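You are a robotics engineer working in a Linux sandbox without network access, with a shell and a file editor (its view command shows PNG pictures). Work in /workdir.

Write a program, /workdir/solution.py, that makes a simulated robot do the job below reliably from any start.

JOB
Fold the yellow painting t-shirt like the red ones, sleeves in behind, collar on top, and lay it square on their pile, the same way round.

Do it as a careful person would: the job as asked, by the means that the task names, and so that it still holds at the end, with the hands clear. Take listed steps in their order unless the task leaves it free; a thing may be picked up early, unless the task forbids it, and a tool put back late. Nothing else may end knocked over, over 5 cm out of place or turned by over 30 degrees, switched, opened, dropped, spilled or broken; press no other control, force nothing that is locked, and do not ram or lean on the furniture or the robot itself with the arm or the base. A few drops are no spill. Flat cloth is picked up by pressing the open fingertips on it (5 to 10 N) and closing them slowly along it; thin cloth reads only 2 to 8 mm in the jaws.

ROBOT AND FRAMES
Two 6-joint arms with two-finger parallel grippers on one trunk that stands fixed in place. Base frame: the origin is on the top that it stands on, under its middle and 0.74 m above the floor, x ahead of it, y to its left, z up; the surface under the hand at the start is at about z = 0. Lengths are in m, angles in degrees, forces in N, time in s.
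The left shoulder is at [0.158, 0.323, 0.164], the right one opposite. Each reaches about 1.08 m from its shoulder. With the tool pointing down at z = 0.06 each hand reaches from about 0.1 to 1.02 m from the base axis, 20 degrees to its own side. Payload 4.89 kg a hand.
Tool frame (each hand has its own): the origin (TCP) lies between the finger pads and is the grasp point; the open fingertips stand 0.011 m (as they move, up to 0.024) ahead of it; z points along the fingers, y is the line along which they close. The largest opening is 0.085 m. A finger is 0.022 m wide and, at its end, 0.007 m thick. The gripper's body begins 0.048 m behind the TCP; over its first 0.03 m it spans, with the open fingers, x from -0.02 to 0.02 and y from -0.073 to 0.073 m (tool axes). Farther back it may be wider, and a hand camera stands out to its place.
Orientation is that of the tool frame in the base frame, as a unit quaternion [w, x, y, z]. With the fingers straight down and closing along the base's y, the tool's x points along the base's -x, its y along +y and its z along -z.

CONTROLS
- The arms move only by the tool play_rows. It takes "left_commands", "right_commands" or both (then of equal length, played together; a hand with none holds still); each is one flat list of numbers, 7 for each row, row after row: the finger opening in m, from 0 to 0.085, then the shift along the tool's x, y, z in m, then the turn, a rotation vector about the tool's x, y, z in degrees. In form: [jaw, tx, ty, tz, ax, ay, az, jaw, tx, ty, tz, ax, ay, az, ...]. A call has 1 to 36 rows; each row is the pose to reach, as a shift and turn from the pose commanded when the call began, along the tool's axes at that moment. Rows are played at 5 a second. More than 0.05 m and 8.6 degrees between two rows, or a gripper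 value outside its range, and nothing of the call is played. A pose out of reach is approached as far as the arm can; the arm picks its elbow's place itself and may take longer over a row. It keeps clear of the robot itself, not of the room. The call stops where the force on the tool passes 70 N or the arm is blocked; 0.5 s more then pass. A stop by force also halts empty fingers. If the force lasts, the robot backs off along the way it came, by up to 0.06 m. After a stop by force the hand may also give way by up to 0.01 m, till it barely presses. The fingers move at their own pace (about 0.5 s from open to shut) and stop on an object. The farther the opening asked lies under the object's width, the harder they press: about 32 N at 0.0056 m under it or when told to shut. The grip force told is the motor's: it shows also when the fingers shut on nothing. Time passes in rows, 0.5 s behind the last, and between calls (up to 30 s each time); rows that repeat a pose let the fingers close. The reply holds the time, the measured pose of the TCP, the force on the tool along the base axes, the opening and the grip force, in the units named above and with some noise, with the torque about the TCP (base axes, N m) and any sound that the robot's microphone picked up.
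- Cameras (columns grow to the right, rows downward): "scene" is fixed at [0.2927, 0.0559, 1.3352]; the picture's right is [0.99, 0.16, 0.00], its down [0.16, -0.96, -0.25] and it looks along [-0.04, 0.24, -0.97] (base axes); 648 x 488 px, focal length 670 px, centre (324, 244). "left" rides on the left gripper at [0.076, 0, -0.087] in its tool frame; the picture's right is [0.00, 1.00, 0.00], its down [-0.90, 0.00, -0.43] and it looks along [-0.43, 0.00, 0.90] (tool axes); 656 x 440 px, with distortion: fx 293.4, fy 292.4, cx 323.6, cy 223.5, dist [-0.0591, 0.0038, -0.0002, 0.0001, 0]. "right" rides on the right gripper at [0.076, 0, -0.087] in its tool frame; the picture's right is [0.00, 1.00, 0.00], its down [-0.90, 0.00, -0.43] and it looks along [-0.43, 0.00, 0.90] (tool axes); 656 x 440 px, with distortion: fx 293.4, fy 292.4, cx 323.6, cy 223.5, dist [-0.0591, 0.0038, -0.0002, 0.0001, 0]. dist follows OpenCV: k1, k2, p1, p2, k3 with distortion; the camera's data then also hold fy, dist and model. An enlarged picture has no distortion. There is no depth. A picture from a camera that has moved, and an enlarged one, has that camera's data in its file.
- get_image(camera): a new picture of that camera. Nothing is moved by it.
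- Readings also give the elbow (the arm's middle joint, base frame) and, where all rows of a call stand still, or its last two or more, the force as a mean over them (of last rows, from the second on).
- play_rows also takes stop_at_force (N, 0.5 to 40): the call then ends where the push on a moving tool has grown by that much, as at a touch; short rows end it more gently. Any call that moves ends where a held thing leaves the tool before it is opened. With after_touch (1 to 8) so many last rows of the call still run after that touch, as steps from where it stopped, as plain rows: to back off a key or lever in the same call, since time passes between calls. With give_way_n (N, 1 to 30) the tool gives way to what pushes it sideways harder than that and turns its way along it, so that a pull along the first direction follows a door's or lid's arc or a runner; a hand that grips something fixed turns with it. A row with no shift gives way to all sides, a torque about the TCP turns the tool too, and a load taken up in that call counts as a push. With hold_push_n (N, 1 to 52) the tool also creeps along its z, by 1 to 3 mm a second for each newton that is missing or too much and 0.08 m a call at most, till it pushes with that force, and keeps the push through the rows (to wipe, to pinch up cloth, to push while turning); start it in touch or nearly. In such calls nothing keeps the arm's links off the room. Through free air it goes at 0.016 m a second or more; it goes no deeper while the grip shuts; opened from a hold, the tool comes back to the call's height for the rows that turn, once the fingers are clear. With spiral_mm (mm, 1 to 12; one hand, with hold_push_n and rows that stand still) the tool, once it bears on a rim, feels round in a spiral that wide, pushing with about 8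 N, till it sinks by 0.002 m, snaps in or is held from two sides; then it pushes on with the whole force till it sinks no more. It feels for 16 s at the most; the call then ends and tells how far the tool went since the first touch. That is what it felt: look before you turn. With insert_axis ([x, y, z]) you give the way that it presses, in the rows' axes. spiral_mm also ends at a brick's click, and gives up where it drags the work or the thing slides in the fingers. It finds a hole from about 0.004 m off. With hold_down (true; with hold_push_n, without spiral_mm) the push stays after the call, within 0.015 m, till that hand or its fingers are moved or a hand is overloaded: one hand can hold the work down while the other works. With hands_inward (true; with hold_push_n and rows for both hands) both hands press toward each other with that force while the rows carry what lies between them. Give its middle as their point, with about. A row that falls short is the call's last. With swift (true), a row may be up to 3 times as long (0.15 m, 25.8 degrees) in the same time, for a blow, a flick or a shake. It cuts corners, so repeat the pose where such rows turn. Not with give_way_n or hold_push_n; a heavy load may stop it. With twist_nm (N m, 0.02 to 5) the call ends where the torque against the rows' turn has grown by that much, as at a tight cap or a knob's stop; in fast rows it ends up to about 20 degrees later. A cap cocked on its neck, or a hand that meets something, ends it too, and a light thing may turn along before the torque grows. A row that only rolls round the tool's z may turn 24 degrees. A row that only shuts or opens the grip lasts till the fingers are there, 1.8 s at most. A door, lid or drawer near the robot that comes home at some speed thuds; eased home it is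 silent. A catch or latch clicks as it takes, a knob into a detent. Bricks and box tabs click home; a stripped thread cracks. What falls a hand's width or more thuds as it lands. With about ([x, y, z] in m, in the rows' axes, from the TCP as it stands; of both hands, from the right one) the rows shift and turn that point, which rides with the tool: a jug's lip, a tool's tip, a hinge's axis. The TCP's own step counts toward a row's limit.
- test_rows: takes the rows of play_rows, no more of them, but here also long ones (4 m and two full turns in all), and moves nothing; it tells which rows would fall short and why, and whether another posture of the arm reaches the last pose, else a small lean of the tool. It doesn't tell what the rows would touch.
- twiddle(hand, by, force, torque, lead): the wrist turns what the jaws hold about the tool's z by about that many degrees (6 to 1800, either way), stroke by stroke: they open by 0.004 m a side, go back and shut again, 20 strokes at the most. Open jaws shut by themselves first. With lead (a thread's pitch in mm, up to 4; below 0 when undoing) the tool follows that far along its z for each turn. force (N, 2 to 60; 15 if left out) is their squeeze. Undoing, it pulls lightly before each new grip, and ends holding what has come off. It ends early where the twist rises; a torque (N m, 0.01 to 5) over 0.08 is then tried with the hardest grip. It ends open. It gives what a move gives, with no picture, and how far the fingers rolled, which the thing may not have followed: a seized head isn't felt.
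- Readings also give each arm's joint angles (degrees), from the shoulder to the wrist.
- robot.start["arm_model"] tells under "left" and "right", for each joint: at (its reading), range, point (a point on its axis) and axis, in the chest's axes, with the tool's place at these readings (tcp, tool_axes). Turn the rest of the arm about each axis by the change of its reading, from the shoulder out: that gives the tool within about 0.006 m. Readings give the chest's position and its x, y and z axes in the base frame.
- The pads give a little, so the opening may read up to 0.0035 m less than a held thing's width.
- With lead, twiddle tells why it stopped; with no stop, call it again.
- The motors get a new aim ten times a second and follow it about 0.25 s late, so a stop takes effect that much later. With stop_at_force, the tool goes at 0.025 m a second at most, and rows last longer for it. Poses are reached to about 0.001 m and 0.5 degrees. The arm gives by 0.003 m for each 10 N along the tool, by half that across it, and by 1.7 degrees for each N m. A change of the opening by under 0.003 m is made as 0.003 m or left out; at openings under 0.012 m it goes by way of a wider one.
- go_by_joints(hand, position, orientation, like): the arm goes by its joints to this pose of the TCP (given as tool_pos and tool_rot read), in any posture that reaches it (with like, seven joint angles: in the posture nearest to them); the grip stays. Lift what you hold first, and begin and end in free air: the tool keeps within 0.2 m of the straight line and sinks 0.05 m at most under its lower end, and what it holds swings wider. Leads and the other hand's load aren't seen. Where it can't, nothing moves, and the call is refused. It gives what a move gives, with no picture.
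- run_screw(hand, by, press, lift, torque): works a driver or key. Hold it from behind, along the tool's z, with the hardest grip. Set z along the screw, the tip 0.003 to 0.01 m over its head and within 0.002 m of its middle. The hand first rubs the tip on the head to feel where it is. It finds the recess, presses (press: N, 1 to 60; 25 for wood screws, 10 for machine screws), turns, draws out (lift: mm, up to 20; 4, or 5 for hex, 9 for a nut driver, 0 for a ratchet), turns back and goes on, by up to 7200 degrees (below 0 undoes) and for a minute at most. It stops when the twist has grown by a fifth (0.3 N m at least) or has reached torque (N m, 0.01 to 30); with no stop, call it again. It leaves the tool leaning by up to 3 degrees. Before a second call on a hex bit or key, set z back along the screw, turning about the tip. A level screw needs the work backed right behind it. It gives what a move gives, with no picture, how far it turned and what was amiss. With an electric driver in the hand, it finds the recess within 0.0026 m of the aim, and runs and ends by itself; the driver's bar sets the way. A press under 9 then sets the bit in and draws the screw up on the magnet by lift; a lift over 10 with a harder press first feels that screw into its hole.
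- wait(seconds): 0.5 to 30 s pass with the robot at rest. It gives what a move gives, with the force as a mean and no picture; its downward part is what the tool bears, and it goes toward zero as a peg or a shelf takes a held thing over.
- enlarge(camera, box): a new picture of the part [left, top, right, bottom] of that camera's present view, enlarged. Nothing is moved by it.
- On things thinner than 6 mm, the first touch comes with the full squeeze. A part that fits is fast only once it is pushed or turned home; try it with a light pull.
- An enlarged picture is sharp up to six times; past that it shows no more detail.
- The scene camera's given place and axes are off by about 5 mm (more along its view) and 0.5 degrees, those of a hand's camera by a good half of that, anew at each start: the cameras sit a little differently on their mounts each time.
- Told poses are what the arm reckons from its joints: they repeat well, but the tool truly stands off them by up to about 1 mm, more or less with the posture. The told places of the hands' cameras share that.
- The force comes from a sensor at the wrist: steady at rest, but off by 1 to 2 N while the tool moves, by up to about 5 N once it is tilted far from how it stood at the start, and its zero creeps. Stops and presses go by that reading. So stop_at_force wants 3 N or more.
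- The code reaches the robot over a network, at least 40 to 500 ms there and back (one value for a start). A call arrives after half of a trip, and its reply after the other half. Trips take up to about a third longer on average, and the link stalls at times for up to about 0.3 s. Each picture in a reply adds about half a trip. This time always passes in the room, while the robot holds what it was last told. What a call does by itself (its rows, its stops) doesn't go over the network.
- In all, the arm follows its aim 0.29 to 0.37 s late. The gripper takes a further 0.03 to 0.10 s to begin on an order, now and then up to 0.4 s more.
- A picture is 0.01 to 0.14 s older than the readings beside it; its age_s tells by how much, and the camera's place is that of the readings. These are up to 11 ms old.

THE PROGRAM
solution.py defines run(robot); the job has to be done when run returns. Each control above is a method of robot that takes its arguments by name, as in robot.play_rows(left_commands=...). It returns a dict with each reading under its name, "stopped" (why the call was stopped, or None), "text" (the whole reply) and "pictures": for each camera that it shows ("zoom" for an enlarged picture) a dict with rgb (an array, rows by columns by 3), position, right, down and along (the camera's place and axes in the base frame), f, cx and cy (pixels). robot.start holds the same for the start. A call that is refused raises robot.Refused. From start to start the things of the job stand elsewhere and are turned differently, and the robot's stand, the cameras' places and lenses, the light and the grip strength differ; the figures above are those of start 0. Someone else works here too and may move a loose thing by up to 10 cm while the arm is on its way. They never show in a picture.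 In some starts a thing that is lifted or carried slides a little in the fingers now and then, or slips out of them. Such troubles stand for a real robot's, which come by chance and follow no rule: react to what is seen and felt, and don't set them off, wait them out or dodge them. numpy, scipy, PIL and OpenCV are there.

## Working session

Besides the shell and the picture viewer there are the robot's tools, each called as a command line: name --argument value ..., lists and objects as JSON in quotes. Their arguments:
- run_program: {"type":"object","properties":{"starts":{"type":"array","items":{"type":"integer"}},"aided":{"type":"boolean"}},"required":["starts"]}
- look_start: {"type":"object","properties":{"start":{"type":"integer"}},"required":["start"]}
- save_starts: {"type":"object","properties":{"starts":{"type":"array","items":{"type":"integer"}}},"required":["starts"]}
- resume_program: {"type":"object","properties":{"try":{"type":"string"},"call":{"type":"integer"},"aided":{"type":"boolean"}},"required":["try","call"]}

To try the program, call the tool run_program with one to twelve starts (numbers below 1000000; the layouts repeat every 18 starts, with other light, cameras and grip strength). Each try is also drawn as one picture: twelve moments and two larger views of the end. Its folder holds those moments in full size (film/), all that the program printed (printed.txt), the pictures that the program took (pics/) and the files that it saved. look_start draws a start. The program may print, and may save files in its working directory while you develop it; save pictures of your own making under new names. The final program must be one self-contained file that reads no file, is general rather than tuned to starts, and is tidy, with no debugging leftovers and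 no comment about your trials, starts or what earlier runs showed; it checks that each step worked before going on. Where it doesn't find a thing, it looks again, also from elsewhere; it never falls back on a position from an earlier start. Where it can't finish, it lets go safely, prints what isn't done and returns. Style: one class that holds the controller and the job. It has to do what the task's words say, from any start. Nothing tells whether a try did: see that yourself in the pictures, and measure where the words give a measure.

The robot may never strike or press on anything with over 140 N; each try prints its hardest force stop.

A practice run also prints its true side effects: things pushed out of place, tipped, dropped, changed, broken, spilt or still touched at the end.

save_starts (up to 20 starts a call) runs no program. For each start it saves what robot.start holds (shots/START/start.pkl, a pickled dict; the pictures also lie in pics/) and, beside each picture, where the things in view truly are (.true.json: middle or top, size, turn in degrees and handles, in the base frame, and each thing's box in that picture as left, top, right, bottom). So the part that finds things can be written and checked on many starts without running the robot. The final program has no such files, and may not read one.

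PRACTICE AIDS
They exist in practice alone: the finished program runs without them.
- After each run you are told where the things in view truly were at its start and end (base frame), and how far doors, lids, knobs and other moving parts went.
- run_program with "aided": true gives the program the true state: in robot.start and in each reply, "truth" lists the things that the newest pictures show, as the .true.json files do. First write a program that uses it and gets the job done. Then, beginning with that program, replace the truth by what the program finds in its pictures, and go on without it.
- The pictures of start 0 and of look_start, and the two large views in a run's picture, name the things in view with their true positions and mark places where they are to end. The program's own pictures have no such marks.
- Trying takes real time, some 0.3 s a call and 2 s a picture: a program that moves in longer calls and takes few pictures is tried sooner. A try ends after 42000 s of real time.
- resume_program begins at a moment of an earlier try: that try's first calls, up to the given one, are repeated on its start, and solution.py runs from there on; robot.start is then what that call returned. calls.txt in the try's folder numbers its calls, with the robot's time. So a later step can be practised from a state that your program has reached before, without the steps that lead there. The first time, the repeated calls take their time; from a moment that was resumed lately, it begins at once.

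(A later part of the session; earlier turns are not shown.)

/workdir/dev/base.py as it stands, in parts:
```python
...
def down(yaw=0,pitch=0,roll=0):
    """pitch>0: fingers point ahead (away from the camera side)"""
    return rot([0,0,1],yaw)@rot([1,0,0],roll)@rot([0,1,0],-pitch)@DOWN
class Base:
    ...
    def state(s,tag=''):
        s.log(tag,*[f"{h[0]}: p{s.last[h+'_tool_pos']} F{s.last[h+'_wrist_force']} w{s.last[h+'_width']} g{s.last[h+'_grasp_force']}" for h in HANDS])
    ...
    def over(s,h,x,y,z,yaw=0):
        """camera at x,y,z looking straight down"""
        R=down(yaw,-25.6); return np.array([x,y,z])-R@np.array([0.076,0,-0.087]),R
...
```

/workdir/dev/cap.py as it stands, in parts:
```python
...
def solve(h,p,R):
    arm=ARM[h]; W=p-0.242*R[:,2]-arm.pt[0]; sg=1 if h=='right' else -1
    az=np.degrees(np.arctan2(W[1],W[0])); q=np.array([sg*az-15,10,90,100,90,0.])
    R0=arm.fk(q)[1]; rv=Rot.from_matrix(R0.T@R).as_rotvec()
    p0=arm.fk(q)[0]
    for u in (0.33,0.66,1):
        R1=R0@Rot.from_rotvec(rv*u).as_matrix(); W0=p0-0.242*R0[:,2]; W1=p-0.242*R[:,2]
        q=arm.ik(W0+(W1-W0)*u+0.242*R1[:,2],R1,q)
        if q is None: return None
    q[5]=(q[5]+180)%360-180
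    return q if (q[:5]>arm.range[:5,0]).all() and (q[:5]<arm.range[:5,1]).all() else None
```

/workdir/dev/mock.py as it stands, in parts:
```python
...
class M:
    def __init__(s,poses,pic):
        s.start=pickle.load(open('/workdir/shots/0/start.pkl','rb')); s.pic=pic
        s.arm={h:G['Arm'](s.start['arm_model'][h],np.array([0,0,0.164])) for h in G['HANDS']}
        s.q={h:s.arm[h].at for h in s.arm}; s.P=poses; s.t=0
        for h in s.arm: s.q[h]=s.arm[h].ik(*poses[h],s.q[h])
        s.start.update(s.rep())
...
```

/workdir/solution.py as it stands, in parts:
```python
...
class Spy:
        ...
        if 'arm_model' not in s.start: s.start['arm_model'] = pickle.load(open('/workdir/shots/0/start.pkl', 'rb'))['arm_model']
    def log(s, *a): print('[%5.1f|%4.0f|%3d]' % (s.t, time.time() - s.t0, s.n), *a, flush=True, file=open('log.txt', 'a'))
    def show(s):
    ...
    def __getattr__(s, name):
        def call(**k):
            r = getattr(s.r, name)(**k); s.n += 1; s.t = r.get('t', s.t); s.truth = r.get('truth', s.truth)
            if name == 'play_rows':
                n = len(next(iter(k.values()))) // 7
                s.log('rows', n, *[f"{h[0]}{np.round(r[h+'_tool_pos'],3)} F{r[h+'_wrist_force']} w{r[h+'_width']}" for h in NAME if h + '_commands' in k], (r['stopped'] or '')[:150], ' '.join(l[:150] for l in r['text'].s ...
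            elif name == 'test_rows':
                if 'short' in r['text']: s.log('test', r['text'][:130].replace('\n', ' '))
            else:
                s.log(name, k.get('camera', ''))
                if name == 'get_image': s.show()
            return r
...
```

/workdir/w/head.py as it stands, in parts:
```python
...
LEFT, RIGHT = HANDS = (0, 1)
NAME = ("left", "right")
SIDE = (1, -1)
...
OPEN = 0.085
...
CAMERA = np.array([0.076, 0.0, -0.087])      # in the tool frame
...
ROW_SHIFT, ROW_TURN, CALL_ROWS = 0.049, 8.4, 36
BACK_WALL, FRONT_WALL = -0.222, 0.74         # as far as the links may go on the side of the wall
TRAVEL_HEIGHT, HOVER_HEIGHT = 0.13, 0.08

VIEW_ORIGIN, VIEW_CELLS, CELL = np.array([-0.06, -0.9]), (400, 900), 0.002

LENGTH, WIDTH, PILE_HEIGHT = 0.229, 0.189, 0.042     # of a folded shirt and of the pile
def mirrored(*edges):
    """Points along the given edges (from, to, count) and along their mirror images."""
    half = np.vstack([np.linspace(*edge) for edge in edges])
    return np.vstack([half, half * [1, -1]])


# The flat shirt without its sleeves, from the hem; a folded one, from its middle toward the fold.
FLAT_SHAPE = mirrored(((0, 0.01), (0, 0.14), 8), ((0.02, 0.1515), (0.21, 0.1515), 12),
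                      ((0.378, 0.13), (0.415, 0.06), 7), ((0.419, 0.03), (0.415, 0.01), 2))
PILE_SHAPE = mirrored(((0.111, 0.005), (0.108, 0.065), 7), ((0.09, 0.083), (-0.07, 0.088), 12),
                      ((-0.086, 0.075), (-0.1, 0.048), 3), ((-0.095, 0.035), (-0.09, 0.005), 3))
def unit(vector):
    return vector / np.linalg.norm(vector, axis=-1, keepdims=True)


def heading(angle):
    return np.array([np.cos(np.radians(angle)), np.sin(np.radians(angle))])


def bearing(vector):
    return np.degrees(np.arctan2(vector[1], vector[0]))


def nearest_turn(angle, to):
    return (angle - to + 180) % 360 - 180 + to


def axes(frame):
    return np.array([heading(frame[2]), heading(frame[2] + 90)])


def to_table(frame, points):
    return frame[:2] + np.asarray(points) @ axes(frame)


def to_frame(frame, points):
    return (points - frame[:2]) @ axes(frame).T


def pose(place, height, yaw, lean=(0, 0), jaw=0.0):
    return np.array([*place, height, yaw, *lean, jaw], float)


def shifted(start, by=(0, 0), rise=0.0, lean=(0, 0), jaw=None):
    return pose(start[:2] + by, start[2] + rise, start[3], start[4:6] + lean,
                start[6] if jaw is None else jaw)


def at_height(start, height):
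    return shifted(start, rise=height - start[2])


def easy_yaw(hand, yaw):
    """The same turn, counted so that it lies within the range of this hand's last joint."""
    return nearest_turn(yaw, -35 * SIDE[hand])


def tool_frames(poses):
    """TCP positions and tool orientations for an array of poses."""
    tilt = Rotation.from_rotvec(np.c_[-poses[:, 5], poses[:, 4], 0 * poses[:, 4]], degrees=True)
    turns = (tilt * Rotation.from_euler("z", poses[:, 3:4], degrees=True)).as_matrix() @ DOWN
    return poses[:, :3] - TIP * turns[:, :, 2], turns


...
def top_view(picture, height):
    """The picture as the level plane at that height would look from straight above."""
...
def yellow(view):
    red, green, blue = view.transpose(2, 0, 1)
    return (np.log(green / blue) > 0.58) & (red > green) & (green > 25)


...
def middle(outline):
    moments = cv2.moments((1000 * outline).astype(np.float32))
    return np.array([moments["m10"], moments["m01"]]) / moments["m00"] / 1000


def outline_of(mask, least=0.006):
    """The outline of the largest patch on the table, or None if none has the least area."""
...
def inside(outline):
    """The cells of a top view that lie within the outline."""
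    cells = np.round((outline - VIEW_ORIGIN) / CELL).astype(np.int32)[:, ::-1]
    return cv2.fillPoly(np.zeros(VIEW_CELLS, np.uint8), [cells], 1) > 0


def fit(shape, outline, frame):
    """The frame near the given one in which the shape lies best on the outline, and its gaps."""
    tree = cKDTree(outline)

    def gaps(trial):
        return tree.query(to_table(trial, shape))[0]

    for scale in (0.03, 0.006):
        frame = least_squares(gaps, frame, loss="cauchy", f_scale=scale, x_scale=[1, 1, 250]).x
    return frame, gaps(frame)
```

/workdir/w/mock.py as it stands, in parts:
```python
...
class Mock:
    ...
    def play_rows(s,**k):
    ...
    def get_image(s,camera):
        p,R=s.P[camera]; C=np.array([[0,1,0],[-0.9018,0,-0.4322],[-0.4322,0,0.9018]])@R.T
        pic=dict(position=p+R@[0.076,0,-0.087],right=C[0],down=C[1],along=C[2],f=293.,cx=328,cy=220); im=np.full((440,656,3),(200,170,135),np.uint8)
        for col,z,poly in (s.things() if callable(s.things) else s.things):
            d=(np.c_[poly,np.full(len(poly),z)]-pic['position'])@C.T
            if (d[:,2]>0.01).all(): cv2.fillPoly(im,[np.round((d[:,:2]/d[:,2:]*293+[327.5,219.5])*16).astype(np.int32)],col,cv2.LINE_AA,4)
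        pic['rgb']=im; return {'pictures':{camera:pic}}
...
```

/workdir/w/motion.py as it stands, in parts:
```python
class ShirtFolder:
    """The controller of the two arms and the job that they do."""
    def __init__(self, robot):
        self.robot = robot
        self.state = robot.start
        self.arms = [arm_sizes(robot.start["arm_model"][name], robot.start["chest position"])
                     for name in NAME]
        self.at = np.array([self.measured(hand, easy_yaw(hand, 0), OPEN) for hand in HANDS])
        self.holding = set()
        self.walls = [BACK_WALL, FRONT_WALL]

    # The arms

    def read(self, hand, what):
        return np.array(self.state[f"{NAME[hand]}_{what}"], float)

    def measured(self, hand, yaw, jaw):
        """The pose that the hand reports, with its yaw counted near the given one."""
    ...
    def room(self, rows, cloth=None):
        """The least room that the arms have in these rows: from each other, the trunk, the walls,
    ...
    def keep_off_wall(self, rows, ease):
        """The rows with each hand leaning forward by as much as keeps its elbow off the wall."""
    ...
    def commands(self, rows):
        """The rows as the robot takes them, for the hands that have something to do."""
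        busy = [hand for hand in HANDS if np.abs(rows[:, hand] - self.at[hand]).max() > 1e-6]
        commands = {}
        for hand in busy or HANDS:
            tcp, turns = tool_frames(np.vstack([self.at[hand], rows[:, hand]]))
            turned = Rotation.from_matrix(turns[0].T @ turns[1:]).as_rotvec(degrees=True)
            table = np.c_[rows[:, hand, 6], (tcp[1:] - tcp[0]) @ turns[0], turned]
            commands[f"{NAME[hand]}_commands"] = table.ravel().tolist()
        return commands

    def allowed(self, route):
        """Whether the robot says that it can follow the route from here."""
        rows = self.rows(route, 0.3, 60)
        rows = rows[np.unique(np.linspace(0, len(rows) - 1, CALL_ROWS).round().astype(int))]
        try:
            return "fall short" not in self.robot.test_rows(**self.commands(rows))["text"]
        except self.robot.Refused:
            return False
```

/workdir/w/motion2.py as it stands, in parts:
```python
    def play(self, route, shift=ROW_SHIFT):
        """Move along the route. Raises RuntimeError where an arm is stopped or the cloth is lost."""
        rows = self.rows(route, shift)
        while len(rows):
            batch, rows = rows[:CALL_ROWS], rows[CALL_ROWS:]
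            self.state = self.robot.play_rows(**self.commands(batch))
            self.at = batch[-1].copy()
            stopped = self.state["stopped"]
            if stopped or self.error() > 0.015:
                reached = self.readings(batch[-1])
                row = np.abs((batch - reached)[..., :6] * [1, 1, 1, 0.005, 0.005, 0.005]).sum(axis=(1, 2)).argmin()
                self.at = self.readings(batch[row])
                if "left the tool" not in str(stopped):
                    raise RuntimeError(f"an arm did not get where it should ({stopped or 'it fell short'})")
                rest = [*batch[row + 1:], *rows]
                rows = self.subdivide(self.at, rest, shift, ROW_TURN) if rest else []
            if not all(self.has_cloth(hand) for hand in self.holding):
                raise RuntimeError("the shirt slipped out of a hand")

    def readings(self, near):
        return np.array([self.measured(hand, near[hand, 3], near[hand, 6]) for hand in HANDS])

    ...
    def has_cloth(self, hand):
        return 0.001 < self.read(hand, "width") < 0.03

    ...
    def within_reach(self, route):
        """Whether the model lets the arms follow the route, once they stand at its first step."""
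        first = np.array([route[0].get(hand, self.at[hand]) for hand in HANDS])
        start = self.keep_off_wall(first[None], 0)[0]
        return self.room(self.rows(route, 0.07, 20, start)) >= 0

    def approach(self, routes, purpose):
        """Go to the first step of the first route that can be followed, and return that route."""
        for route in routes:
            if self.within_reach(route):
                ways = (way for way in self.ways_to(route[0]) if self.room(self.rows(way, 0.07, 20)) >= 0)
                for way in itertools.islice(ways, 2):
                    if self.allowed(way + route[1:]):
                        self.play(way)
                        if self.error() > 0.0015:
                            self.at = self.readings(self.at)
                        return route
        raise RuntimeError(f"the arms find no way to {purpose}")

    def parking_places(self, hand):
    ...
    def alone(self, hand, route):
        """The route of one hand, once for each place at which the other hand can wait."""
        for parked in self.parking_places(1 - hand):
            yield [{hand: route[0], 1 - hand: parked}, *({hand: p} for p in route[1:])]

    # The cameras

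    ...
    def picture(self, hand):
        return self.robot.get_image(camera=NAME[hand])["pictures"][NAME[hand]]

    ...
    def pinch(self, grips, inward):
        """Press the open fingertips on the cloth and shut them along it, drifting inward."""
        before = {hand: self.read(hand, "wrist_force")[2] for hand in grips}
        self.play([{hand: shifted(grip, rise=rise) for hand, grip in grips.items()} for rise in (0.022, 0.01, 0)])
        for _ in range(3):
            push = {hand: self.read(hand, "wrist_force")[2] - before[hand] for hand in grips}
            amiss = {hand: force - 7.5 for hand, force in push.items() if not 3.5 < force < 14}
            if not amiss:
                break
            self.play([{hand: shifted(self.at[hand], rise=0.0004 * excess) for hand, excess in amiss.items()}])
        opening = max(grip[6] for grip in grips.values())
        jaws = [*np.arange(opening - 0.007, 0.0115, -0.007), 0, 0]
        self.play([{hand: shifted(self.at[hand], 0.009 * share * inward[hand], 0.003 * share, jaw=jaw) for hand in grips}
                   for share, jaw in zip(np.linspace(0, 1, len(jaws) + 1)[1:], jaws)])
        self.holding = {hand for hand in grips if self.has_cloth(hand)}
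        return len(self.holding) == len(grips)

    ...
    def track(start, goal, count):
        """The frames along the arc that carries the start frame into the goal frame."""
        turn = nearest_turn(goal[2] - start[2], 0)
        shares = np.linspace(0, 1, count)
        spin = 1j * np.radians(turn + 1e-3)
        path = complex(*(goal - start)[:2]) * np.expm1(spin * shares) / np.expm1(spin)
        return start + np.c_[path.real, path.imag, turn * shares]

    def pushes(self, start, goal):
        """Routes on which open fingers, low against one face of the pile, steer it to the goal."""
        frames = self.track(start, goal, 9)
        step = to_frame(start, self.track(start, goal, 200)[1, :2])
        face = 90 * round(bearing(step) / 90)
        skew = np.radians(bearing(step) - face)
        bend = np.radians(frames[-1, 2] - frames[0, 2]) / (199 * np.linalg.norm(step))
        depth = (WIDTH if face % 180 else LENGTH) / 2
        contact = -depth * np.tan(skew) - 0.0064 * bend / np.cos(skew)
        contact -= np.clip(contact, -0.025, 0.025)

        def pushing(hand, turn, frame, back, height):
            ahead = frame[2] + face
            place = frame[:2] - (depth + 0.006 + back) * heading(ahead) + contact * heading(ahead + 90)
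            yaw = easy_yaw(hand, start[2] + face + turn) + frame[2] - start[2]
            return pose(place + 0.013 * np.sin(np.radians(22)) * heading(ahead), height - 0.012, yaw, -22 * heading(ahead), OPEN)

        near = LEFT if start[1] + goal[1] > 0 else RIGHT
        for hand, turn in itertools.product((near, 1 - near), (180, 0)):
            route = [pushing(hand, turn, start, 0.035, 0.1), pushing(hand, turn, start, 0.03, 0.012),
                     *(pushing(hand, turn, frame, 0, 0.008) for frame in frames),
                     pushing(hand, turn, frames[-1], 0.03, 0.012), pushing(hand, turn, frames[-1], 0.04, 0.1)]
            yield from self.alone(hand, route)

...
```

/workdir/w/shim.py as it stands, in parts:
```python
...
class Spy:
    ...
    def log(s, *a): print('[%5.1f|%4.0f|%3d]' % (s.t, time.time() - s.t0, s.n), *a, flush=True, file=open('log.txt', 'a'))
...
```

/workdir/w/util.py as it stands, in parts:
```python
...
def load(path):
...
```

View /tmp/m.png

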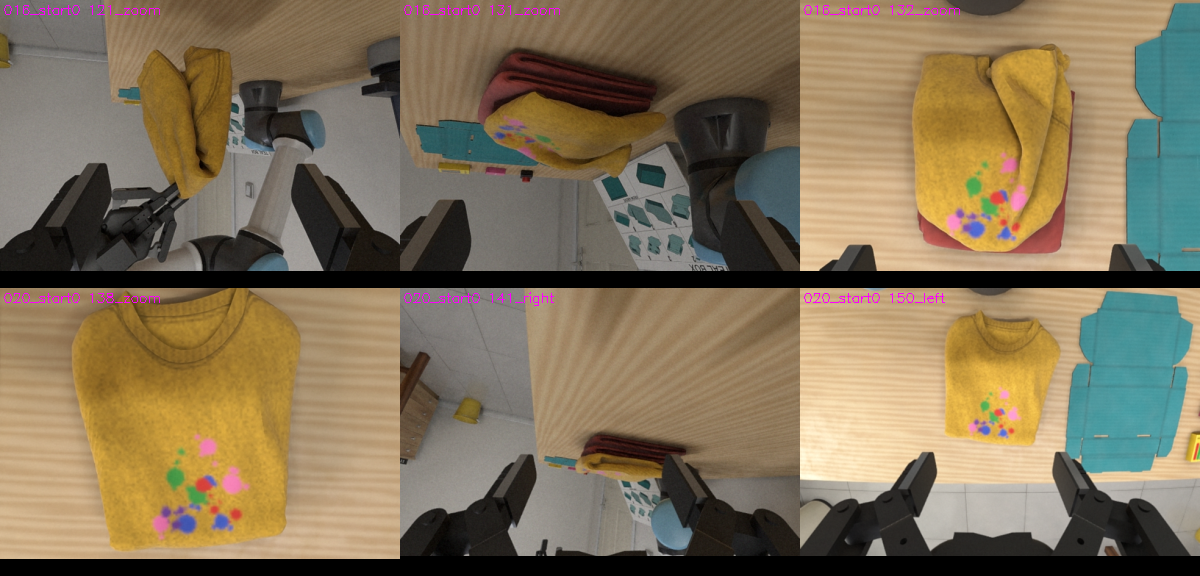

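```bash
cd /workdir/w; mkdir -p old; cp head.py motion.py motion2.py old/
python3 - <<'E'
h=open('head.py').read()
h=h.replace('''# The flat shirt without its sleeves, from the hem; a folded one, from its middle toward the fold.
FLAT_SHAPE = mirrored(((0, 0.01), (0, 0.14), 8), ((0.02, 0.1515), (0.21, 0.1515), 12),
                      ((0.378, 0.13), (0.415, 0.06), 7), ((0.419, 0.03), (0.415, 0.01), 2))
''','''# Outlines from the middle of the hem toward the collar: of the flat shirt without its sleeves, and
# with its sides folded in. That of a folded shirt is from its middle toward its fold.
FLAT_SHAPE = mirrored(((0, 0.01), (0, 0.14), 8), ((0.02, 0.1515), (0.21, 0.1515), 12),
                      ((0.378, 0.13), (0.415, 0.06), 7), ((0.419, 0.03), (0.415, 0.01), 2))
STRIP_SHAPE = mirrored(((0, 0.01), (0, 0.075), 6), ((0.02, 0.088), (0.36, 0.096), 18),
                       ((0.419, 0.03), (0.415, 0.01), 2))
''')
h=h.replace('''TRAVEL_HEIGHT, HOVER_HEIGHT = 0.13, 0.08
''','''TRAVEL_HEIGHT, HOVER_HEIGHT = 0.13, 0.08
WORK_SPOT = np.array([0.34, 0.0])
''')
h=h.rstrip()+'''


def extreme(outline, direction):
    return outline[np.argmax(outline @ direction)]


def around(outline, point, radius):
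    """The places within the outline that lie within the radius of the point."""
    places = VIEW_ORIGIN + CELL * np.argwhere(inside(outline))
    return places[np.linalg.norm(places - point, axis=1) < radius]


def tips_of(outline):
    """The points at which the cloth sticks out, the sharpest first."""
    hull = cv2.convexHull(outline.astype(np.float32))[:, 0].astype(float)
    tips = []
    for tip in sorted(hull, key=lambda point: len(around(outline, point, 0.045))):
        if all(np.linalg.norm(tip - other) > 0.05 for other in tips):
            tips.append(tip)
    return tips


def far_hem(outline):
    """The left and right corner of a hem that lies on the far side, or None if none lies so."""
    corners = np.array([extreme(outline, (1, 0.6 * side)) for side in SIDE])
    across = corners[LEFT] - corners[RIGHT]
    frame = np.array([*corners.mean(axis=0), bearing(across) + 90])
    half = np.linalg.norm(across) / 2
    shape = mirrored(((0, 0), (0, half), 8), ((0.015, half), (0.1, half), 5))
    gaps = cKDTree(outline).query(to_table(frame, shape))[0]
    return corners if 0.115 < half < 0.17 and gaps.mean() < 0.013 else None


def painted(view, outline):
    """Whether the paint marks of the shirt's front show within the outline."""
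    within = cv2.erode(inside(outline).astype(np.uint8), np.ones((9, 9), np.uint8)) > 0
    marks = (view[..., 2] > view[..., 1]) | (view[..., 1] > 1.1 * view[..., 0])
    return (within & marks & (view.max(axis=2) > 50)).sum() * CELL ** 2 > 0.0003


def swing(start, end, rise):
    """Poses along the arc on which an edge of the cloth is turned over."""
    start = shifted(start, jaw=0)
    return [shifted(start + share * (end - start), rise=rise * height)
            for share, height in ((0.08, 0.35), (0.28, 0.8), (0.5, 1), (0.72, 0.8), (0.92, 0.35), (1, 0))]


def together(paths):
    """The route on which each hand follows its own list of poses."""
    return [dict(zip(paths, poses)) for poses in zip(*paths.values())]
'''
open('head.py','w').write(h)

m=open('motion.py').read()
m=m.replace('''        self.walls = [BACK_WALL, FRONT_WALL]
''','''        self.walls = [BACK_WALL, FRONT_WALL]
        self.facing = 1           # the way along x from the hem to the collar while folding
        self.lies = "heaped"      # how the shirt was last put down
        self.misses = 0
        self.shirt = WORK_SPOT    # where the shirt is looked for first
        self.pile = None          # the pile's frame as last seen
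        self.home = None          # its frame before it was slid
''')
open('motion.py','w').write(m)

m=open('motion2.py').read()
a=m.index('    # The cameras')
m=m[:a]
m=m.replace('''    def play(self, route, shift=ROW_SHIFT):
        """Move along the route. Raises RuntimeError where an arm is stopped or the cloth is lost."""
''','''    def play(self, route, shift=ROW_SHIFT):
        """Move along the route. Raises RuntimeError where an arm is stopped or the cloth is lost."""
''')
m=m.replace('''    def readings(self, near):''','''    def touch_down(self, route):
        """Move down along the route, but no farther than to a firm touch."""
        rows = self.rows(route, 0.012)
        self.state = self.robot.play_rows(**self.commands(rows), stop_at_force=15)
        self.at = self.readings(rows[-1]) if self.state["stopped"] else rows[-1].copy()

    def readings(self, near):''')
open('motion2.py','w').write(m)
E
cat > see.py <<'E'
    # Seeing

    def picture(self, camera):
        return self.robot.get_image(camera=camera)["pictures"][camera]

    def views(self, hand, spot, radius):
        """Steps that put the hand's camera over the spot, with nothing of the arms in its way."""
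        height = radius / 0.42
        cone = np.array([[[*(spot + share * radius * heading(angle)), (1 - share) * height, 0.01]
                          for share in (0.4, 0.6, 0.8) for angle in range(0, 360, 30)]])
        for yaw in SIDE[hand] * np.array([0, -40, 40, -80]):
            looking = pose((0, 0), 0, yaw, 11.5 * heading(yaw), OPEN)
            tcp, turns = tool_frames(looking[None])
            looking[:3] = [*spot, height] - tcp[0] - turns[0] @ CAMERA
            for route in self.alone(hand, [looking]):
                rows = self.keep_off_wall(np.array([[route[0][LEFT], route[0][RIGHT]]]), 0)
                if abs(rows[0, hand, 4] - looking[4]) < 6 and self.room(rows, cone) >= 0:
                    yield route

    def look(self, spot, radius):
        """A picture that shows the table within the radius of the spot, from as straight above
        as a hand can get."""
        near = RIGHT if spot[1] < -0.2 else LEFT
        for out, hand in itertools.product((0, 0.05, 0.1, 0.15), (near, 1 - near)):
            if self.reach(self.views(hand, spot + out * X, radius + out / 3)):
                return self.picture(NAME[hand])
        raise RuntimeError("the arms find no way to look at the table")

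    def find(self, colour, spot, radius, height):
        """A top view and the outline in it of the thing of that colour, which is looked for at
        the spot and then all over the table."""
        for spot, size in ((spot, radius), *((WORK_SPOT + y * Y, 0.26) for y in (0, 0.45, -0.45))):
            for _ in range(3):
                view = top_view(self.look(spot, size), height)
                outline = outline_of(colour(view))
                if outline is None:
                    break
                centre = (outline.min(axis=0) + outline.max(axis=0)) / 2
                if np.linalg.norm(centre - spot) < 0.06 and size == radius:
                    return view, outline
                spot, size = centre, radius
        raise RuntimeError(f"nothing {colour.__name__} is to be seen on the table")

    def find_shirt(self, radius=0.245, height=0.006):
        view, outline = self.find(yellow, self.shirt, radius, height)
        self.shirt = (outline.min(axis=0) + outline.max(axis=0)) / 2
        return view, outline

    def shirt_frame(self, shape, outline):
        """The frame in which the shape lies on the shirt, or None if the shirt is not so shaped."""
        hem = extreme(outline, -self.facing * X)[0]
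        frame, gaps = fit(shape, outline, np.array([hem, middle(outline)[1], bearing(self.facing * X)]))
        return frame if gaps.mean() < 0.009 and gaps.max() < 0.035 else None

    def find_pile(self, spot):
        """Measure the frame of the top red shirt: its middle, and the way from collar to fold."""
        ring = np.array([(-0.092, 0) + radius * heading(angle) for radius in np.arange(0.03, 0.065, 0.003)
                         for angle in range(-60, 61, 5)])
        for radius in (0.17, 0.22):
            view, outline = self.find(red, spot, radius, 0.034)
            creases = np.abs(cv2.Laplacian(cv2.GaussianBlur(np.log(view[..., 0]), (0, 0), 1), cv2.CV_32F))
            spot, _, angle = cv2.minAreaRect(outline.astype(np.float32))
            fits = [fit(PILE_SHAPE, outline, np.array([*spot, angle + turn])) for turn in range(0, 360, 90)]
            scores = [sample(creases, to_table(frame, ring)).mean() / (gaps.mean() + 0.002) for frame, gaps in fits]
            frame, gaps = fits[np.argmax(scores)]
            if gaps.mean() < 0.006:
                self.pile = frame
                return
            spot = middle(outline)
        raise RuntimeError("the red shirts do not show as a neat pile")

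    def still_there(self, hand, place, outline):
        """Whether the hand's camera shows the cloth about the place as the outline has it."""
        spots = place + np.array([radius * heading(angle) for radius in (0.01, 0.02, 0.03, 0.04)
                                  for angle in range(0, 360, 15)])
        seen = yellow(top_view(self.picture(NAME[hand]), 0.008))
        return (sample(seen, spots) != sample(inside(outline), spots)).mean() < 0.3

E
cat > cloth.py <<'E'
    # Handling cloth

    def pinch(self, grips, drift):
        """Press the open fingertips on the cloth and shut them along it while they drift."""
        before = {hand: self.read(hand, "wrist_force")[2] for hand in grips}
        self.touch_down([grips])
        for _ in range(3):
            push = {hand: self.read(hand, "wrist_force")[2] - before[hand] for hand in grips}
            amiss = {hand: force - 7.5 for hand, force in push.items() if not 3.5 < force < 14}
            if not amiss:
                break
            self.play([{hand: shifted(self.at[hand], rise=0.0004 * excess) for hand, excess in amiss.items()}])
        opening = max(grip[6] for grip in grips.values())
        jaws = [*np.arange(opening - 0.007, 0.0115, -0.007), 0, 0]
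        self.play([{hand: shifted(self.at[hand], share * drift, 0.003 * share, jaw=jaw) for hand in grips}
                   for share, jaw in zip(np.linspace(0, 1, len(jaws) + 1)[1:], jaws)])
        return all(self.has_cloth(hand) for hand in grips)

    def take(self, routes, outline, inward, purpose):
        """Pinch the cloth at the first step of the first route that can be followed, and return
        the rest of that route. Where the cloth is not there or not caught, return None."""
        def from_above(route):
            hover = {hand: at_height(p, max(p[2], HOVER_HEIGHT)) for hand, p in route[0].items()}
            return [hover, *route]

        route = self.reach(map(from_above, routes))
        if not route:
            raise RuntimeError(f"the arms find no way to {purpose}")
        grips = {hand: p for hand, p in route[1].items() if p[2] < HOVER_HEIGHT}
        hand = min(grips)
        if self.still_there(hand, grips[hand][:2], outline):
            if self.pinch(grips, 0.009 * inward):
                self.holding, self.misses = set(grips), 0
                return route[2:]
            self.let_go()
        self.misses += 1
        if self.misses % 3 == 0:
            raise RuntimeError(f"the fingers did not catch the cloth to {purpose}")
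        return None

    @staticmethod
    def stroke(ends, onward, jaw=0.03):
        """A route that lets go at these poses and strokes the edge flat in the given direction."""
        moves = ((0.002, 0), (0.004, 0), (0.006, 0.001), (0.025, 0.005), (0.045, 0.01), (0.05, 0.05))
        return [{hand: shifted(end, by * onward, rise, jaw=jaw) for hand, end in ends.items()}
                for by, rise in moves]

    def release(self, route):
        self.holding = set()
        self.play(route)

    def let_go(self):
        """Open the shut hands where they are and draw them up."""
        shut = {hand: self.at[hand] for hand in HANDS if self.at[hand, 6] == 0}
        self.release(self.stroke(shut, 0 * X, 0.045))

    # Opening the shirt out

    def trailing(self, hand, yaw, turn):
        """Poses that hang the shirt from the hand and drag it down across the table."""
        yaw = nearest_turn(bearing(self.facing * X) + turn, yaw)
        return [pose(WORK_SPOT + self.facing * y * Y, height, yaw)
                for y, height in (*[(0.17, 0.57)] * 5, (0.17, 0.4), (-0.23, 0.03), (-0.27, 0.011))]

    def tip_grip(self, hand, outline, tip, turn):
        inward = unit(around(outline, tip, 0.045).mean(axis=0) - tip)
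        return pose(tip + 0.025 * inward, -0.0015, easy_yaw(hand, bearing(inward) + turn), jaw=0.04)

    def trail(self, outline, tips):
        """Hang the shirt from the first of the tips that a hand can take, and lay it out long."""
        def routes():
            for tip in tips:
                far = RIGHT if tip[1] > 0 else LEFT
                for hand, turn in itertools.product((far, 1 - far), (0, 180)):
                    grip = self.tip_grip(hand, outline, tip, turn)
                    lifted = shifted(grip, 0.1 * (WORK_SPOT - tip), 0.2, jaw=0)
                    yield from self.alone(hand, [grip, lifted, *self.trailing(hand, grip[3], turn)])

        route = self.take(routes(), outline, 0 * X, "lift the shirt")
        if route:
            self.lay_out(route)

    def lay_out(self, route):
        self.play(route)
        self.let_go()
        self.lies, self.shirt = "trailed", WORK_SPOT - 0.07 * self.facing * Y

    def stretch(self, limit):
        """Draw the hands apart till the cloth between them is taut, and return their distance."""
        def pull():
            return self.read(RIGHT, "wrist_force")[1] - self.read(LEFT, "wrist_force")[1]

        slack, span = pull(), self.at[LEFT, 1] - self.at[RIGHT, 1]
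        while span < limit - 0.002:
            step = min(0.02, limit - span)
            self.play([{hand: shifted(self.at[hand], SIDE[hand] * step / 2 * Y) for hand in HANDS}])
            span += step
            if pull() > slack + 2.5:
                return span - 0.015
        return span

    def hang_and_lay(self, outline, choices, inward, limit, up, down):
        """Take the shirt with both hands, stretch it at the end of the way up and lay it along
        the way down, both given as (x, height). Return the distance between the hands, or None."""
        def level(way, span, yaws):
            return [{hand: pose((x, SIDE[hand] * span / 2), height, yaws[hand]) for hand in HANDS}
                    for x, height in way]

        def routes():
            for grips, turns in choices:
                yaws = [nearest_turn(turns[hand] - 90 * SIDE[hand], grips[hand][3]) for hand in HANDS]
                span = min(np.linalg.norm((grips[LEFT] - grips[RIGHT])[:2]), limit, 0.37)
                lifted = {hand: shifted(grip, rise=0.09, jaw=0) for hand, grip in grips.items()}
                yield [grips, lifted, *level([*up, up[-1]], span, yaws), *level(down, limit, yaws)]

        route = self.take(routes(), outline, inward, "spread the shirt")
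        if not route:
            return None
        self.play(route[:-len(down)])
        span = self.stretch(limit)
        route = level(down, span, self.at[:, 3])
        self.play(route)
        self.release(self.stroke(route[-1], 0.4 * np.sign(down[-1][0] - down[0][0]) * X, 0.04))
        return span

    def spread(self, outline, direction):
        """Spread the shirt between its tip in that direction and the one farthest from it."""
        first = extreme(outline, direction)
        second = outline[np.argmax(np.linalg.norm(outline - first, axis=1))]
        tips = sorted((first, second), key=lambda tip: -tip[1])
        choices = [({hand: self.tip_grip(hand, outline, tips[hand], turns[hand]) for hand in HANDS}, turns)
                   for turns in itertools.product((0, 180), repeat=2)]
        span = self.hang_and_lay(outline, choices, 0 * X, 0.46, ((0.42, 0.28), (0.5, 0.4)),
                                 ((0.51, 0.276), (0.41, 0.176), (0.29, 0.066), (0.23, 0.016), (0.185, 0.011)))
        if span:
            self.shirt = WORK_SPOT
            self.lies = "bunched" if span < 0.37 else {"trailed": "spread"}.get(self.lies, "spread twice")

    def lay_by_hem(self, outline, corners):
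        """Hang the shirt from the corners of its hem and lay it flat, collar first."""
        across = unit(corners[LEFT] - corners[RIGHT])
        inward = heading(bearing(across) + 90)
        grips = {hand: pose(corners[hand] + 0.013 * inward - 0.016 * SIDE[hand] * across, -0.0015,
                            easy_yaw(hand, bearing(-SIDE[hand] * across)), jaw=0.04) for hand in HANDS}
        way = np.array([(0.08, 0.33), (0.19, 0.476), (0.24, 0.476),
                        (0.19, 0.406), (0.04, 0.246), (-0.1, 0.096), (-0.18, 0.021), (-0.235, 0.011)])
        way[:, 0] = 0.37 + self.facing * way[:, 0] + 0.025 * (1 - self.facing)
        if self.hang_and_lay(outline, [(grips, (0, 0))], inward, 0.274, way[:3], way[3:]):
            self.lies, self.shirt = "by the hem", np.array([way[-1, 0] + 0.19 * self.facing, 0])

    def open_out(self):
        """Make the next move toward a shirt that lies flat and face down. True once it does."""
        view, outline = self.find_shirt(0.17 if self.lies == "heaped" else 0.245)
        tips, hem = tips_of(outline), far_hem(outline)
        if self.lies == "by the hem":
            face_up = painted(view, outline)
            if not face_up and self.shirt_frame(FLAT_SHAPE, outline) is not None:
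                return True
            sleeve = extreme(outline, self.facing * np.array([0.5, 1 if face_up else -1]))
            self.trail(outline, [sleeve, *tips])
        elif self.lies == "trailed":
            self.spread(outline, self.facing * Y)
        elif self.lies != "heaped" and hem is not None:
            self.lay_by_hem(outline, hem)
        elif self.lies == "spread":
            self.spread(outline, X)
        elif self.lies == "heaped":
            self.trail(outline, np.roll(tips, -(self.misses // 3), axis=0))
        else:
            self.trail(outline, [extreme(outline, X), *tips])
        return False

    # Folding

    def fold(self, outline, choices, inward, purpose):
        """Turn an edge over. Each choice maps the hands to their grip, end pose and rise."""
        def routes():
            for choice in choices:
                arcs = together({hand: swing(shifted(grip, 0.009 * inward, 0.003), end, rise)
                                 for hand, (grip, end, rise) in choice.items()})
                yield [{hand: grip for hand, (grip, _, _) in choice.items()}, *arcs, *self.stroke(arcs[-1], inward)]

        route = self.take(routes(), outline, inward, purpose)
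        if route:
            self.play(route[:6])
            self.release(route[6:])
        return bool(route)

    def fold_side(self, side):
        """Fold one side, with its sleeve, onto the back."""
        outline = self.find_shirt()[1]
        frame = self.shirt_frame(FLAT_SHAPE[side * FLAT_SHAPE[:, 1] > -0.07], outline)
        if frame is None:
            raise RuntimeError("the shirt does not lie flat")
        inward = -side * axes(frame)[1]
        local = to_frame(frame, outline) * [1, side]
        edge = local[np.abs(local[:, 0] - 0.028) < 0.006, 1].max()
        upper = local[local[:, 0] > 0.26]
        level, cuff = upper[upper[:, 1] > upper[:, 1].max() - 0.012].mean(axis=0)
        moves = [(0.025, edge, 0.196 - edge, 0.022, 0), (level, cuff, 0.21 - cuff, 0.55 * (cuff - 0.12), 20)]
        near = LEFT if inward[1] < 0 else RIGHT

        def choice(turns):
            result = {}
            for hand, turn, (along, start, end, rise, lean) in zip((near, 1 - near), turns, moves[::self.facing]):
                yaw = easy_yaw(hand, bearing(self.facing * axes(frame)[0]) + turn)
                result[hand] = (pose(to_table(frame, (along, side * (start - 0.005))), -0.0015, yaw, jaw=0.04),
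                                pose(to_table(frame, (along, side * end)), 0.015, yaw, lean * inward), rise)
            return result

        return self.fold(outline, map(choice, itertools.product((180, 0), repeat=2)), inward, "fold a side in")

    def edge_grips(self, frame, outline, jaw, splay):
        """Grips near both ends of the edge from which the frame points into the cloth."""
        along, across = to_frame(frame, outline).T
        grips = {}
        for hand in HANDS:
            side = SIDE[hand] * self.facing
            place = (side * across)[np.abs(along - 0.03) < 0.012].max() - 0.024
            edge = along[np.abs(side * across - place) < 0.006].min()
            outward = side * axes(frame)[1]
            grips[hand] = pose(to_table(frame, (edge + jaw / 2 - 0.015, side * place)), -0.0015,
                               easy_yaw(hand, bearing(-outward)), splay * outward, jaw)
        return grips

    def fold_up(self):
        """Fold the hem up onto the back, so that the shirt is as long as those on the pile."""
        outline = self.find_shirt()[1]
        frame = self.shirt_frame(STRIP_SHAPE, outline)
        if frame is None:
            raise RuntimeError("the sides are not folded in straight")
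        inward = axes(frame)[0]
        crease = (outline @ inward).max() - LENGTH

        def choice(splay):
            grips = self.edge_grips(frame, outline, 0.04, splay)
            return {hand: (grip, shifted(grip, (2 * (crease - grip[:2] @ inward) - 0.031) * inward, 0.034,
                                         35 * inward, 0), 0.11) for hand, grip in grips.items()}

        done = self.fold(outline, map(choice, (0, 8, 16)), inward, "fold the hem up")
        if done:
            self.shirt = self.shirt + 0.1 * inward
        return done

E
cat > pile.py <<'E'
    # The pile

    @staticmethod
    def track(start, goal, count):
        """The frames along the arc that carries the start frame into the goal frame."""
        turn = nearest_turn(goal[2] - start[2], 0)
        shares = np.linspace(0, 1, count)
        spin = 1j * np.radians(turn + 1e-3)
        path = complex(*(goal - start)[:2]) * np.expm1(spin * shares) / np.expm1(spin)
        return start + np.c_[path.real, path.imag, turn * shares]

    def track_is_free(self, frames):
        """Whether the pile keeps off the arms' bases, the shirt and the table's edge on its way."""
        box = np.array(list(itertools.product(np.linspace(-0.5, 0.5, 5), repeat=2))) * [LENGTH, WIDTH]
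        places = np.array([to_table(frame, box) for frame in frames])
        apart = np.min([np.linalg.norm(places - arm["base"][:2], axis=2).min(axis=1) for arm in self.arms], axis=0)
        ends = places[[0, -1]]
        return (apart.min() > min(0.11, apart[0], apart[-1]) - 0.003 and np.abs(places[..., 1]).min() > 0.15
                and places[..., 0].max() < max(0.56, ends[..., 0].max() + 0.003))

    def pushes(self, start, goal):
        """Routes on which open fingers, low against one face of the pile, steer it to the goal."""
        frames = self.track(start, goal, 9)
        step = to_frame(start, self.track(start, goal, 200)[1, :2])
        face = 90 * round(bearing(step) / 90)
        skew = np.radians(bearing(step) - face)
        bend = np.radians(frames[-1, 2] - frames[0, 2]) / (199 * np.linalg.norm(step) + 1e-6)
        if abs(skew) > 0.42 or abs(bend) > 2.5 or not self.track_is_free(frames):
            return
        depth = (WIDTH if face % 180 else LENGTH) / 2
        contact = -depth * np.tan(skew) - 0.0064 * bend / np.cos(skew)
        contact -= np.clip(contact, -0.025, 0.025)

        def pushing(hand, turn, frame, back, height):
            ahead = frame[2] + face
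            place = frame[:2] - (depth + back) * heading(ahead) + contact * heading(ahead + 90)
            yaw = easy_yaw(hand, start[2] + face + turn) + frame[2] - start[2]
            return pose(place, height, yaw, -22 * heading(ahead), OPEN)

        near = LEFT if start[1] + goal[1] > 0 else RIGHT
        for hand, turn in itertools.product((near, 1 - near), (180, 0)):
            route = [pushing(hand, turn, start, 0.036, 0.088), pushing(hand, turn, start, 0.031, 0),
                     *(pushing(hand, turn, frame, 0.001, -0.004) for frame in frames),
                     pushing(hand, turn, frames[-1], 0.031, 0), pushing(hand, turn, frames[-1], 0.041, 0.088)]
            yield from self.alone(hand, route)

    def can_slide(self, start, goal):
        return any(map(self.within_reach, self.pushes(start, goal)))

    @staticmethod
    def places_for(pile, xs, ys):
        """Frames to which the pile might be slid, the nearest first."""
        frames = [np.array([x, y * np.sign(pile[1]), pile[2] + turn])
                  for x in xs for y in ys for turn in range(-36, 37, 12)]
        return sorted(frames, key=lambda frame: np.linalg.norm((frame - pile) * [1, 1, 0.004]))

    def first_leg(self, start, goal):
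        """Where to slide the pile first to get it to the goal in two pushes at most, or None."""
        halts = self.places_for(goal, np.arange(0.3, 0.46, 0.03), np.arange(0.34, 0.68, 0.04))
        return goal if self.can_slide(start, goal) else next(
            (halt for halt in halts if np.linalg.norm((halt - start)[:2]) > 0.04
             and self.can_slide(halt, goal) and self.can_slide(start, halt)), None)

    def slide(self, goal):
        route = self.reach(self.pushes(self.pile, goal))
        if not route:
            raise RuntimeError("the arms find no way to slide the pile")
        self.play(route[1:2])
        self.play(route[2:-2], 0.02)
        self.play(route[-2:])
        self.pile = goal

    def laying(self, pile, span, margin):
        """The steps on which two hands, the span apart, hang the folded shirt over the collar end
        of the pile and lay it along it. None where they have less room than the margin."""
        onward, across = axes(pile) * [[1], [self.facing]]
        near = LEFT if pile[1] > 0 else RIGHT

        def step(along, height, style):
            pitch, splays = style[0], {near: style[1], 1 - near: style[2]}
            return {hand: pose(pile[:2] + (along - LENGTH / 2) * onward + SIDE[hand] * span / 2 * across,
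                               PILE_HEIGHT + height, easy_yaw(hand, bearing(-SIDE[hand] * across)),
                               pitch * onward + splays[hand] * SIDE[hand] * across) for hand in HANDS}

        def style_for(along, height, pitches):
            cloth = np.array([[[*to_table(pile, (share * along - LENGTH / 2, aside)),
                                PILE_HEIGHT + 0.015 + share * height, 0.03]
                               for share in np.linspace(0, 1, 6) for aside in np.linspace(-0.08, 0.08, 5)]])
            styles = (np.array([pitch, *splays]) for pitch in pitches for splays in ((5, 5), (-5, 20), (-18, 38)))
            return next((style for style in styles if self.room(
                np.array([list(step(along, height, style).values())]), cloth) >= margin), None)

        last = style_for(0.203, 0.016, (10, 0, 25, -10, 45))
        first = None if last is None else style_for(0, 0.22, (20, 35, 0, 50, -20, -35))
        if first is None:
            return None
        route = [step(along, height, first + share * (last - first)) for along, height, share in (
            (0.04 + 0.04 * self.facing, 0.26, 0), (0, 0.235, 0), (0.005, 0.19, 0), (0.1, 0.1, 0.45),
            (0.185, 0.035, 0.9), (0.203, 0.016, 1))]
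        route += self.stroke(route[-1], onward)
        return route if self.within_reach(route) else None

    def fetch_pile(self):
        """Slide the pile to where both hands can work over it. True once it stands there."""
        self.find_pile(self.pile[:2])
        if self.laying(self.pile, 0.14, 0.005):
            return True
        home = self.pile if self.home is None else self.home
        goals = [goal for goal in self.places_for(self.pile, np.arange(0.32, 0.45, 0.03), np.arange(0.28, 0.53, 0.04))
                 if self.can_slide(self.pile, goal) and self.laying(goal, 0.14, 0.012)]
        goal = next(itertools.chain((goal for goal in goals if self.can_slide(goal, home)),
                                    (goal for goal in goals if self.first_leg(goal, home) is not None)), None)
        if goal is None:
            raise RuntimeError("the pile stands where two hands cannot lay the shirt on it")
        self.home = home
        self.slide(goal)
        return False

    def return_pile(self):
        """Slide the pile back to where it stood. True once it is there."""
        if self.home is None:
            return True
        goal = self.first_leg(self.pile, self.home)
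        if goal is None:
            raise RuntimeError("the arms find no way to slide the pile back")
        self.slide(goal)
        if goal is self.home:
            self.home = None
        return False

    def stack(self):
        """Lift the folded shirt by its fold and lay it, turned over, on the pile."""
        outline = self.find_shirt(0.17, 0.012)[1]
        frame, gaps = fit(PILE_SHAPE, outline, np.array([*middle(outline), bearing(-self.facing * X)]))
        if gaps.mean() > 0.014:
            raise RuntimeError("the shirt is not folded neatly")
        frame = np.array([*to_table(frame, (LENGTH / 2, 0)), frame[2] + 180])
        inward = axes(frame)[0]

        def routes():
            for splay in (0, 8, 16):
                grips = self.edge_grips(frame, outline, 0.047, splay)
                lift = [{hand: shifted(grip, by * inward, rise, lean * inward, 0) for hand, grip in grips.items()}
                        for by, rise, lean in ((0.03, 0.07, 0), (0.1, 0.16, 0), (0.14, 0.29, 20))]
                laying = self.laying(self.pile, np.linalg.norm((grips[LEFT] - grips[RIGHT])[:2]), 0.002)
                if laying:
                    yield [grips, *lift, *laying]

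        route = self.take(routes(), outline, inward, "carry the shirt to the pile")
        if not route:
            return False
        self.play([*route[:5], *[route[4]] * 3])
        self.play(route[5:9], 0.025)
        self.release(route[9:])
        self.shirt = self.pile[:2]
        return True

    def check_stack(self):
        """Make sure that the shirt lies face up and square on the pile."""
        view, outline = self.find_shirt(0.17, PILE_HEIGHT + 0.012)
        local = to_frame(self.pile, outline)
        off = np.abs(np.array([-local.min(axis=0), local.max(axis=0)]) - [LENGTH / 2, WIDTH / 2]).max()
        if off > 0.025 or not painted(view, outline):
            raise RuntimeError("the shirt does not lie square on the pile")
        return True

    # The job

    def survey(self):
        """Find the pile and the shirt. The collars on the pile point to the wall."""
        scene = self.picture("scene")
        pile, shirt = (outline_of(colour(top_view(scene, 0.03)), 0.003) for colour in (red, yellow))
        self.shirt = WORK_SPOT if shirt is None else middle(shirt)
        self.find_pile(WORK_SPOT if pile is None else middle(pile))
        self.facing = 1 if heading(self.pile[2])[0] > 0 else -1
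        self.walls = [BACK_WALL, np.inf] if self.facing > 0 else [-np.inf, FRONT_WALL]
        return True

    def put_down(self):
        """After a mishap, lay what a hand still holds out on the table, and open both hands."""
        held = [hand for hand in self.holding if self.has_cloth(hand)]
        self.lies, self.holding = "heaped", set(held[:1])
        for hand in self.holding:
            self.play([{1 - hand: shifted(self.at[1 - hand], jaw=0.045)}] * 3)
            routes = (route for turn in (0, 180) for route in self.alone(hand, self.trailing(hand, self.at[hand, 3], turn)))
            route = self.reach(routes)
            if route:
                return self.lay_out(route)
        return self.let_go()

    def clear_hands(self):
        self.reach([{LEFT: left, RIGHT: right}] for left, right in zip(*map(self.parking_places, HANDS)))

    def do_job(self):
        steps = [self.survey, self.open_out, lambda: self.fold_side(1), lambda: self.fold_side(-1), self.fold_up,
                 self.fetch_pile, self.stack, self.check_stack, self.return_pile]
        done = 0
        for _ in range(45):
            try:
                done += bool(steps[done]())
            except RuntimeError as trouble:
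                print(f"Starting over: {trouble}.")
                self.put_down()
                done = min(done, 1)
            if done == len(steps):
                break
        self.clear_hands()
E
python3 - <<'E'
h=open('/workdir/w/head.py').read()
h=h.replace('''def fit(shape''','''def sample(image, places):
    """The values of a top view at these places."""
    cells = np.round((places - VIEW_ORIGIN) / CELL).astype(int)
    return image[tuple(np.clip(cells, 0, np.subtract(VIEW_CELLS, 1)).T)]


def fit(shape''')
open('/workdir/w/head.py','w').write(h)
m=open('/workdir/w/motion2.py').read()
m=m.replace('''    def approach(self, routes, purpose):
        """Go to the first step of the first route that can be followed, and return that route."""''','''    def reach(self, routes):
        """Go to the first step of the first route that can be followed; return it, or None."""''')
m=m.replace('''        raise RuntimeError(f"the arms find no way to {purpose}")
''','''        return None
''')
open('/workdir/w/motion2.py','w').write(m)
E
cat > mk.sh <<'E'
#!/bin/bash
cd /workdir/w; cat head.py <(echo; echo) motion.py motion2.py see.py cloth.py pile.py shim.py $1 > ../solution.py; python3 -m py_compile ../solution.py
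E
chmod +x mk.sh; tail -30 motion2.py; tail -3 motion.py; head -3 motion2.py
```

```text
    def within_reach(self, route):
        """Whether the model lets the arms follow the route, once they stand at its first step."""
        first = np.array([route[0].get(hand, self.at[hand]) for hand in HANDS])
        start = self.keep_off_wall(first[None], 0)[0]
        return self.room(self.rows(route, 0.07, 20, start)) >= 0

    def reach(self, routes):
        """Go to the first step of the first route that can be followed; return it, or None."""
        for route in routes:
            if self.within_reach(route):
                ways = (way for way in self.ways_to(route[0]) if self.room(self.rows(way, 0.07, 20)) >= 0)
                for way in itertools.islice(ways, 2):
                    if self.allowed(way + route[1:]):
                        self.play(way)
                        if self.error() > 0.0015:
                            self.at = self.readings(self.at)
                        return route
        return None

    def parking_places(self, hand):
        """Poses out of the other hand's way, the nearest to the work first."""
        side = SIDE[hand]
        for place, height, yaw in (((0.42, 0.42), 0.2, -70), ((0.45, 0.65), 0.3, -30), ((0.3, 0.82), 0.36, 0)):
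            yield pose((place[0], side * place[1]), height, side * yaw, jaw=self.at[hand, 6])

    def alone(self, hand, route):
        """The route of one hand, once for each place at which the other hand can wait."""
        for parked in self.parking_places(1 - hand):
            yield [{hand: route[0], 1 - hand: parked}, *({hand: p} for p in route[1:])]

        except self.robot.Refused:
            return False

    def play(self, route, shift=ROW_SHIFT):
        """Move along the route. Raises RuntimeError where an arm is stopped or the cloth is lost."""
        rows = self.rows(route, shift)
```

```bash
cd /workdir/w; sed -i 's/- 0.031) \* inward, 0.034/- 0.026) * inward, 0.034/; s/0.025 \* (1 - self.facing)/0.0125 * (1 - self.facing)/' cloth.py
python3 - <<'E'
c=open('/workdir/w/cloth.py').read()
c=c.replace('''        self.touch_down([grips])
''','''        self.play([{hand: at_height(grip, 0.04) for hand, grip in grips.items()}])
        self.touch_down([grips])
''')
open('/workdir/w/cloth.py','w').write(c)
E
cat > shim.py <<'E'


# ---------------------------------------------------------------- development only
import pickle, time, traceback
np.set_printoptions(suppress=True, precision=3, linewidth=200)
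class Spy:
    def __init__(s, robot):
        s.r = robot; s.Refused = robot.Refused; s.start = dict(robot.start); s.t0 = time.time(); s.t = s.start['t']; s.truth = s.start.get('truth'); s.n = 0; s.seen = {}
        if 'arm_model' not in s.start: s.start['arm_model'] = pickle.load(open('/workdir/shots/0/start.pkl', 'rb'))['arm_model']
    def log(s, *a): print('[%5.1f|%4.0f|%3d]' % (s.t, time.time() - s.t0, s.n), *a, flush=True, file=open('log.txt', 'a'))
    def once(s, key, text):
        if s.seen.get(key) != text: s.log('   ', key, text)
        s.seen[key] = text
    def show(s):
        for t in s.truth or []:
            if 'paint' in t['name']: s.once('own', f"{t['own_corners']} neck {t['neck']} open {t['lies_open']} top {t['top_z']}")
            if 'red t' in t['name']: s.once('red%d' % (t['centre'][2] > 0.02), f"{t['centre']} {t['yaw'] - 90}")
    def __getattr__(s, name):
        def call(**k):
            r = getattr(s.r, name)(**k); s.n += 1; s.t = r.get('t', s.t); s.truth = r.get('truth', s.truth)
            if name == 'play_rows':
                n = len(next(iter(k.values()))) // 7
                s.log('rows', n, *[f"{h[0]}{np.round(r[h+'_tool_pos'],3)} F{r[h+'_wrist_force']} w{r[h+'_width']}" for h in NAME if h + '_commands' in k], (r['stopped'] or '')[:150], ' '.join(l[:150] for l in r['text'].split('\n') if 'short' in l or 'sound' in l))
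            elif name == 'test_rows':
                if 'short' in r['text']: s.log('test', r['text'][:130].replace('\n', ' '))
            else:
                s.log(name, k.get('camera', ''))
                if name == 'get_image': s.show()
            return r
        return call
def spied(robot):
    spy = Spy(robot); s = ShirtFolder(spy)
    def wrap(name, result=True):
        f = getattr(s, name)
        def g(*a, **k):
            if not result: spy.log('>>', name, s.lies)
            try: r = f(*a, **k)
            except RuntimeError as e: spy.log('!!', name, e); raise
            if result: spy.log('<<', name, r if name != 'find_pile' else s.pile)
            return r
        setattr(s, name, g)
    for n in 'open_out trail spread lay_by_hem fold_side fold_up fetch_pile slide stack check_stack return_pile put_down'.split(): wrap(n, False)
    for n in 'still_there pinch stretch shirt_frame find_pile'.split(): wrap(n)
    return spy, s
E
cat > x3.py <<'E'
def run(robot):
    spy,s=spied(robot); s.survey(); v,o=s.find_shirt(0.17); spy.log(np.array(tips_of(o)))
E
./mk.sh x3.py
```

```text
(no output)
```

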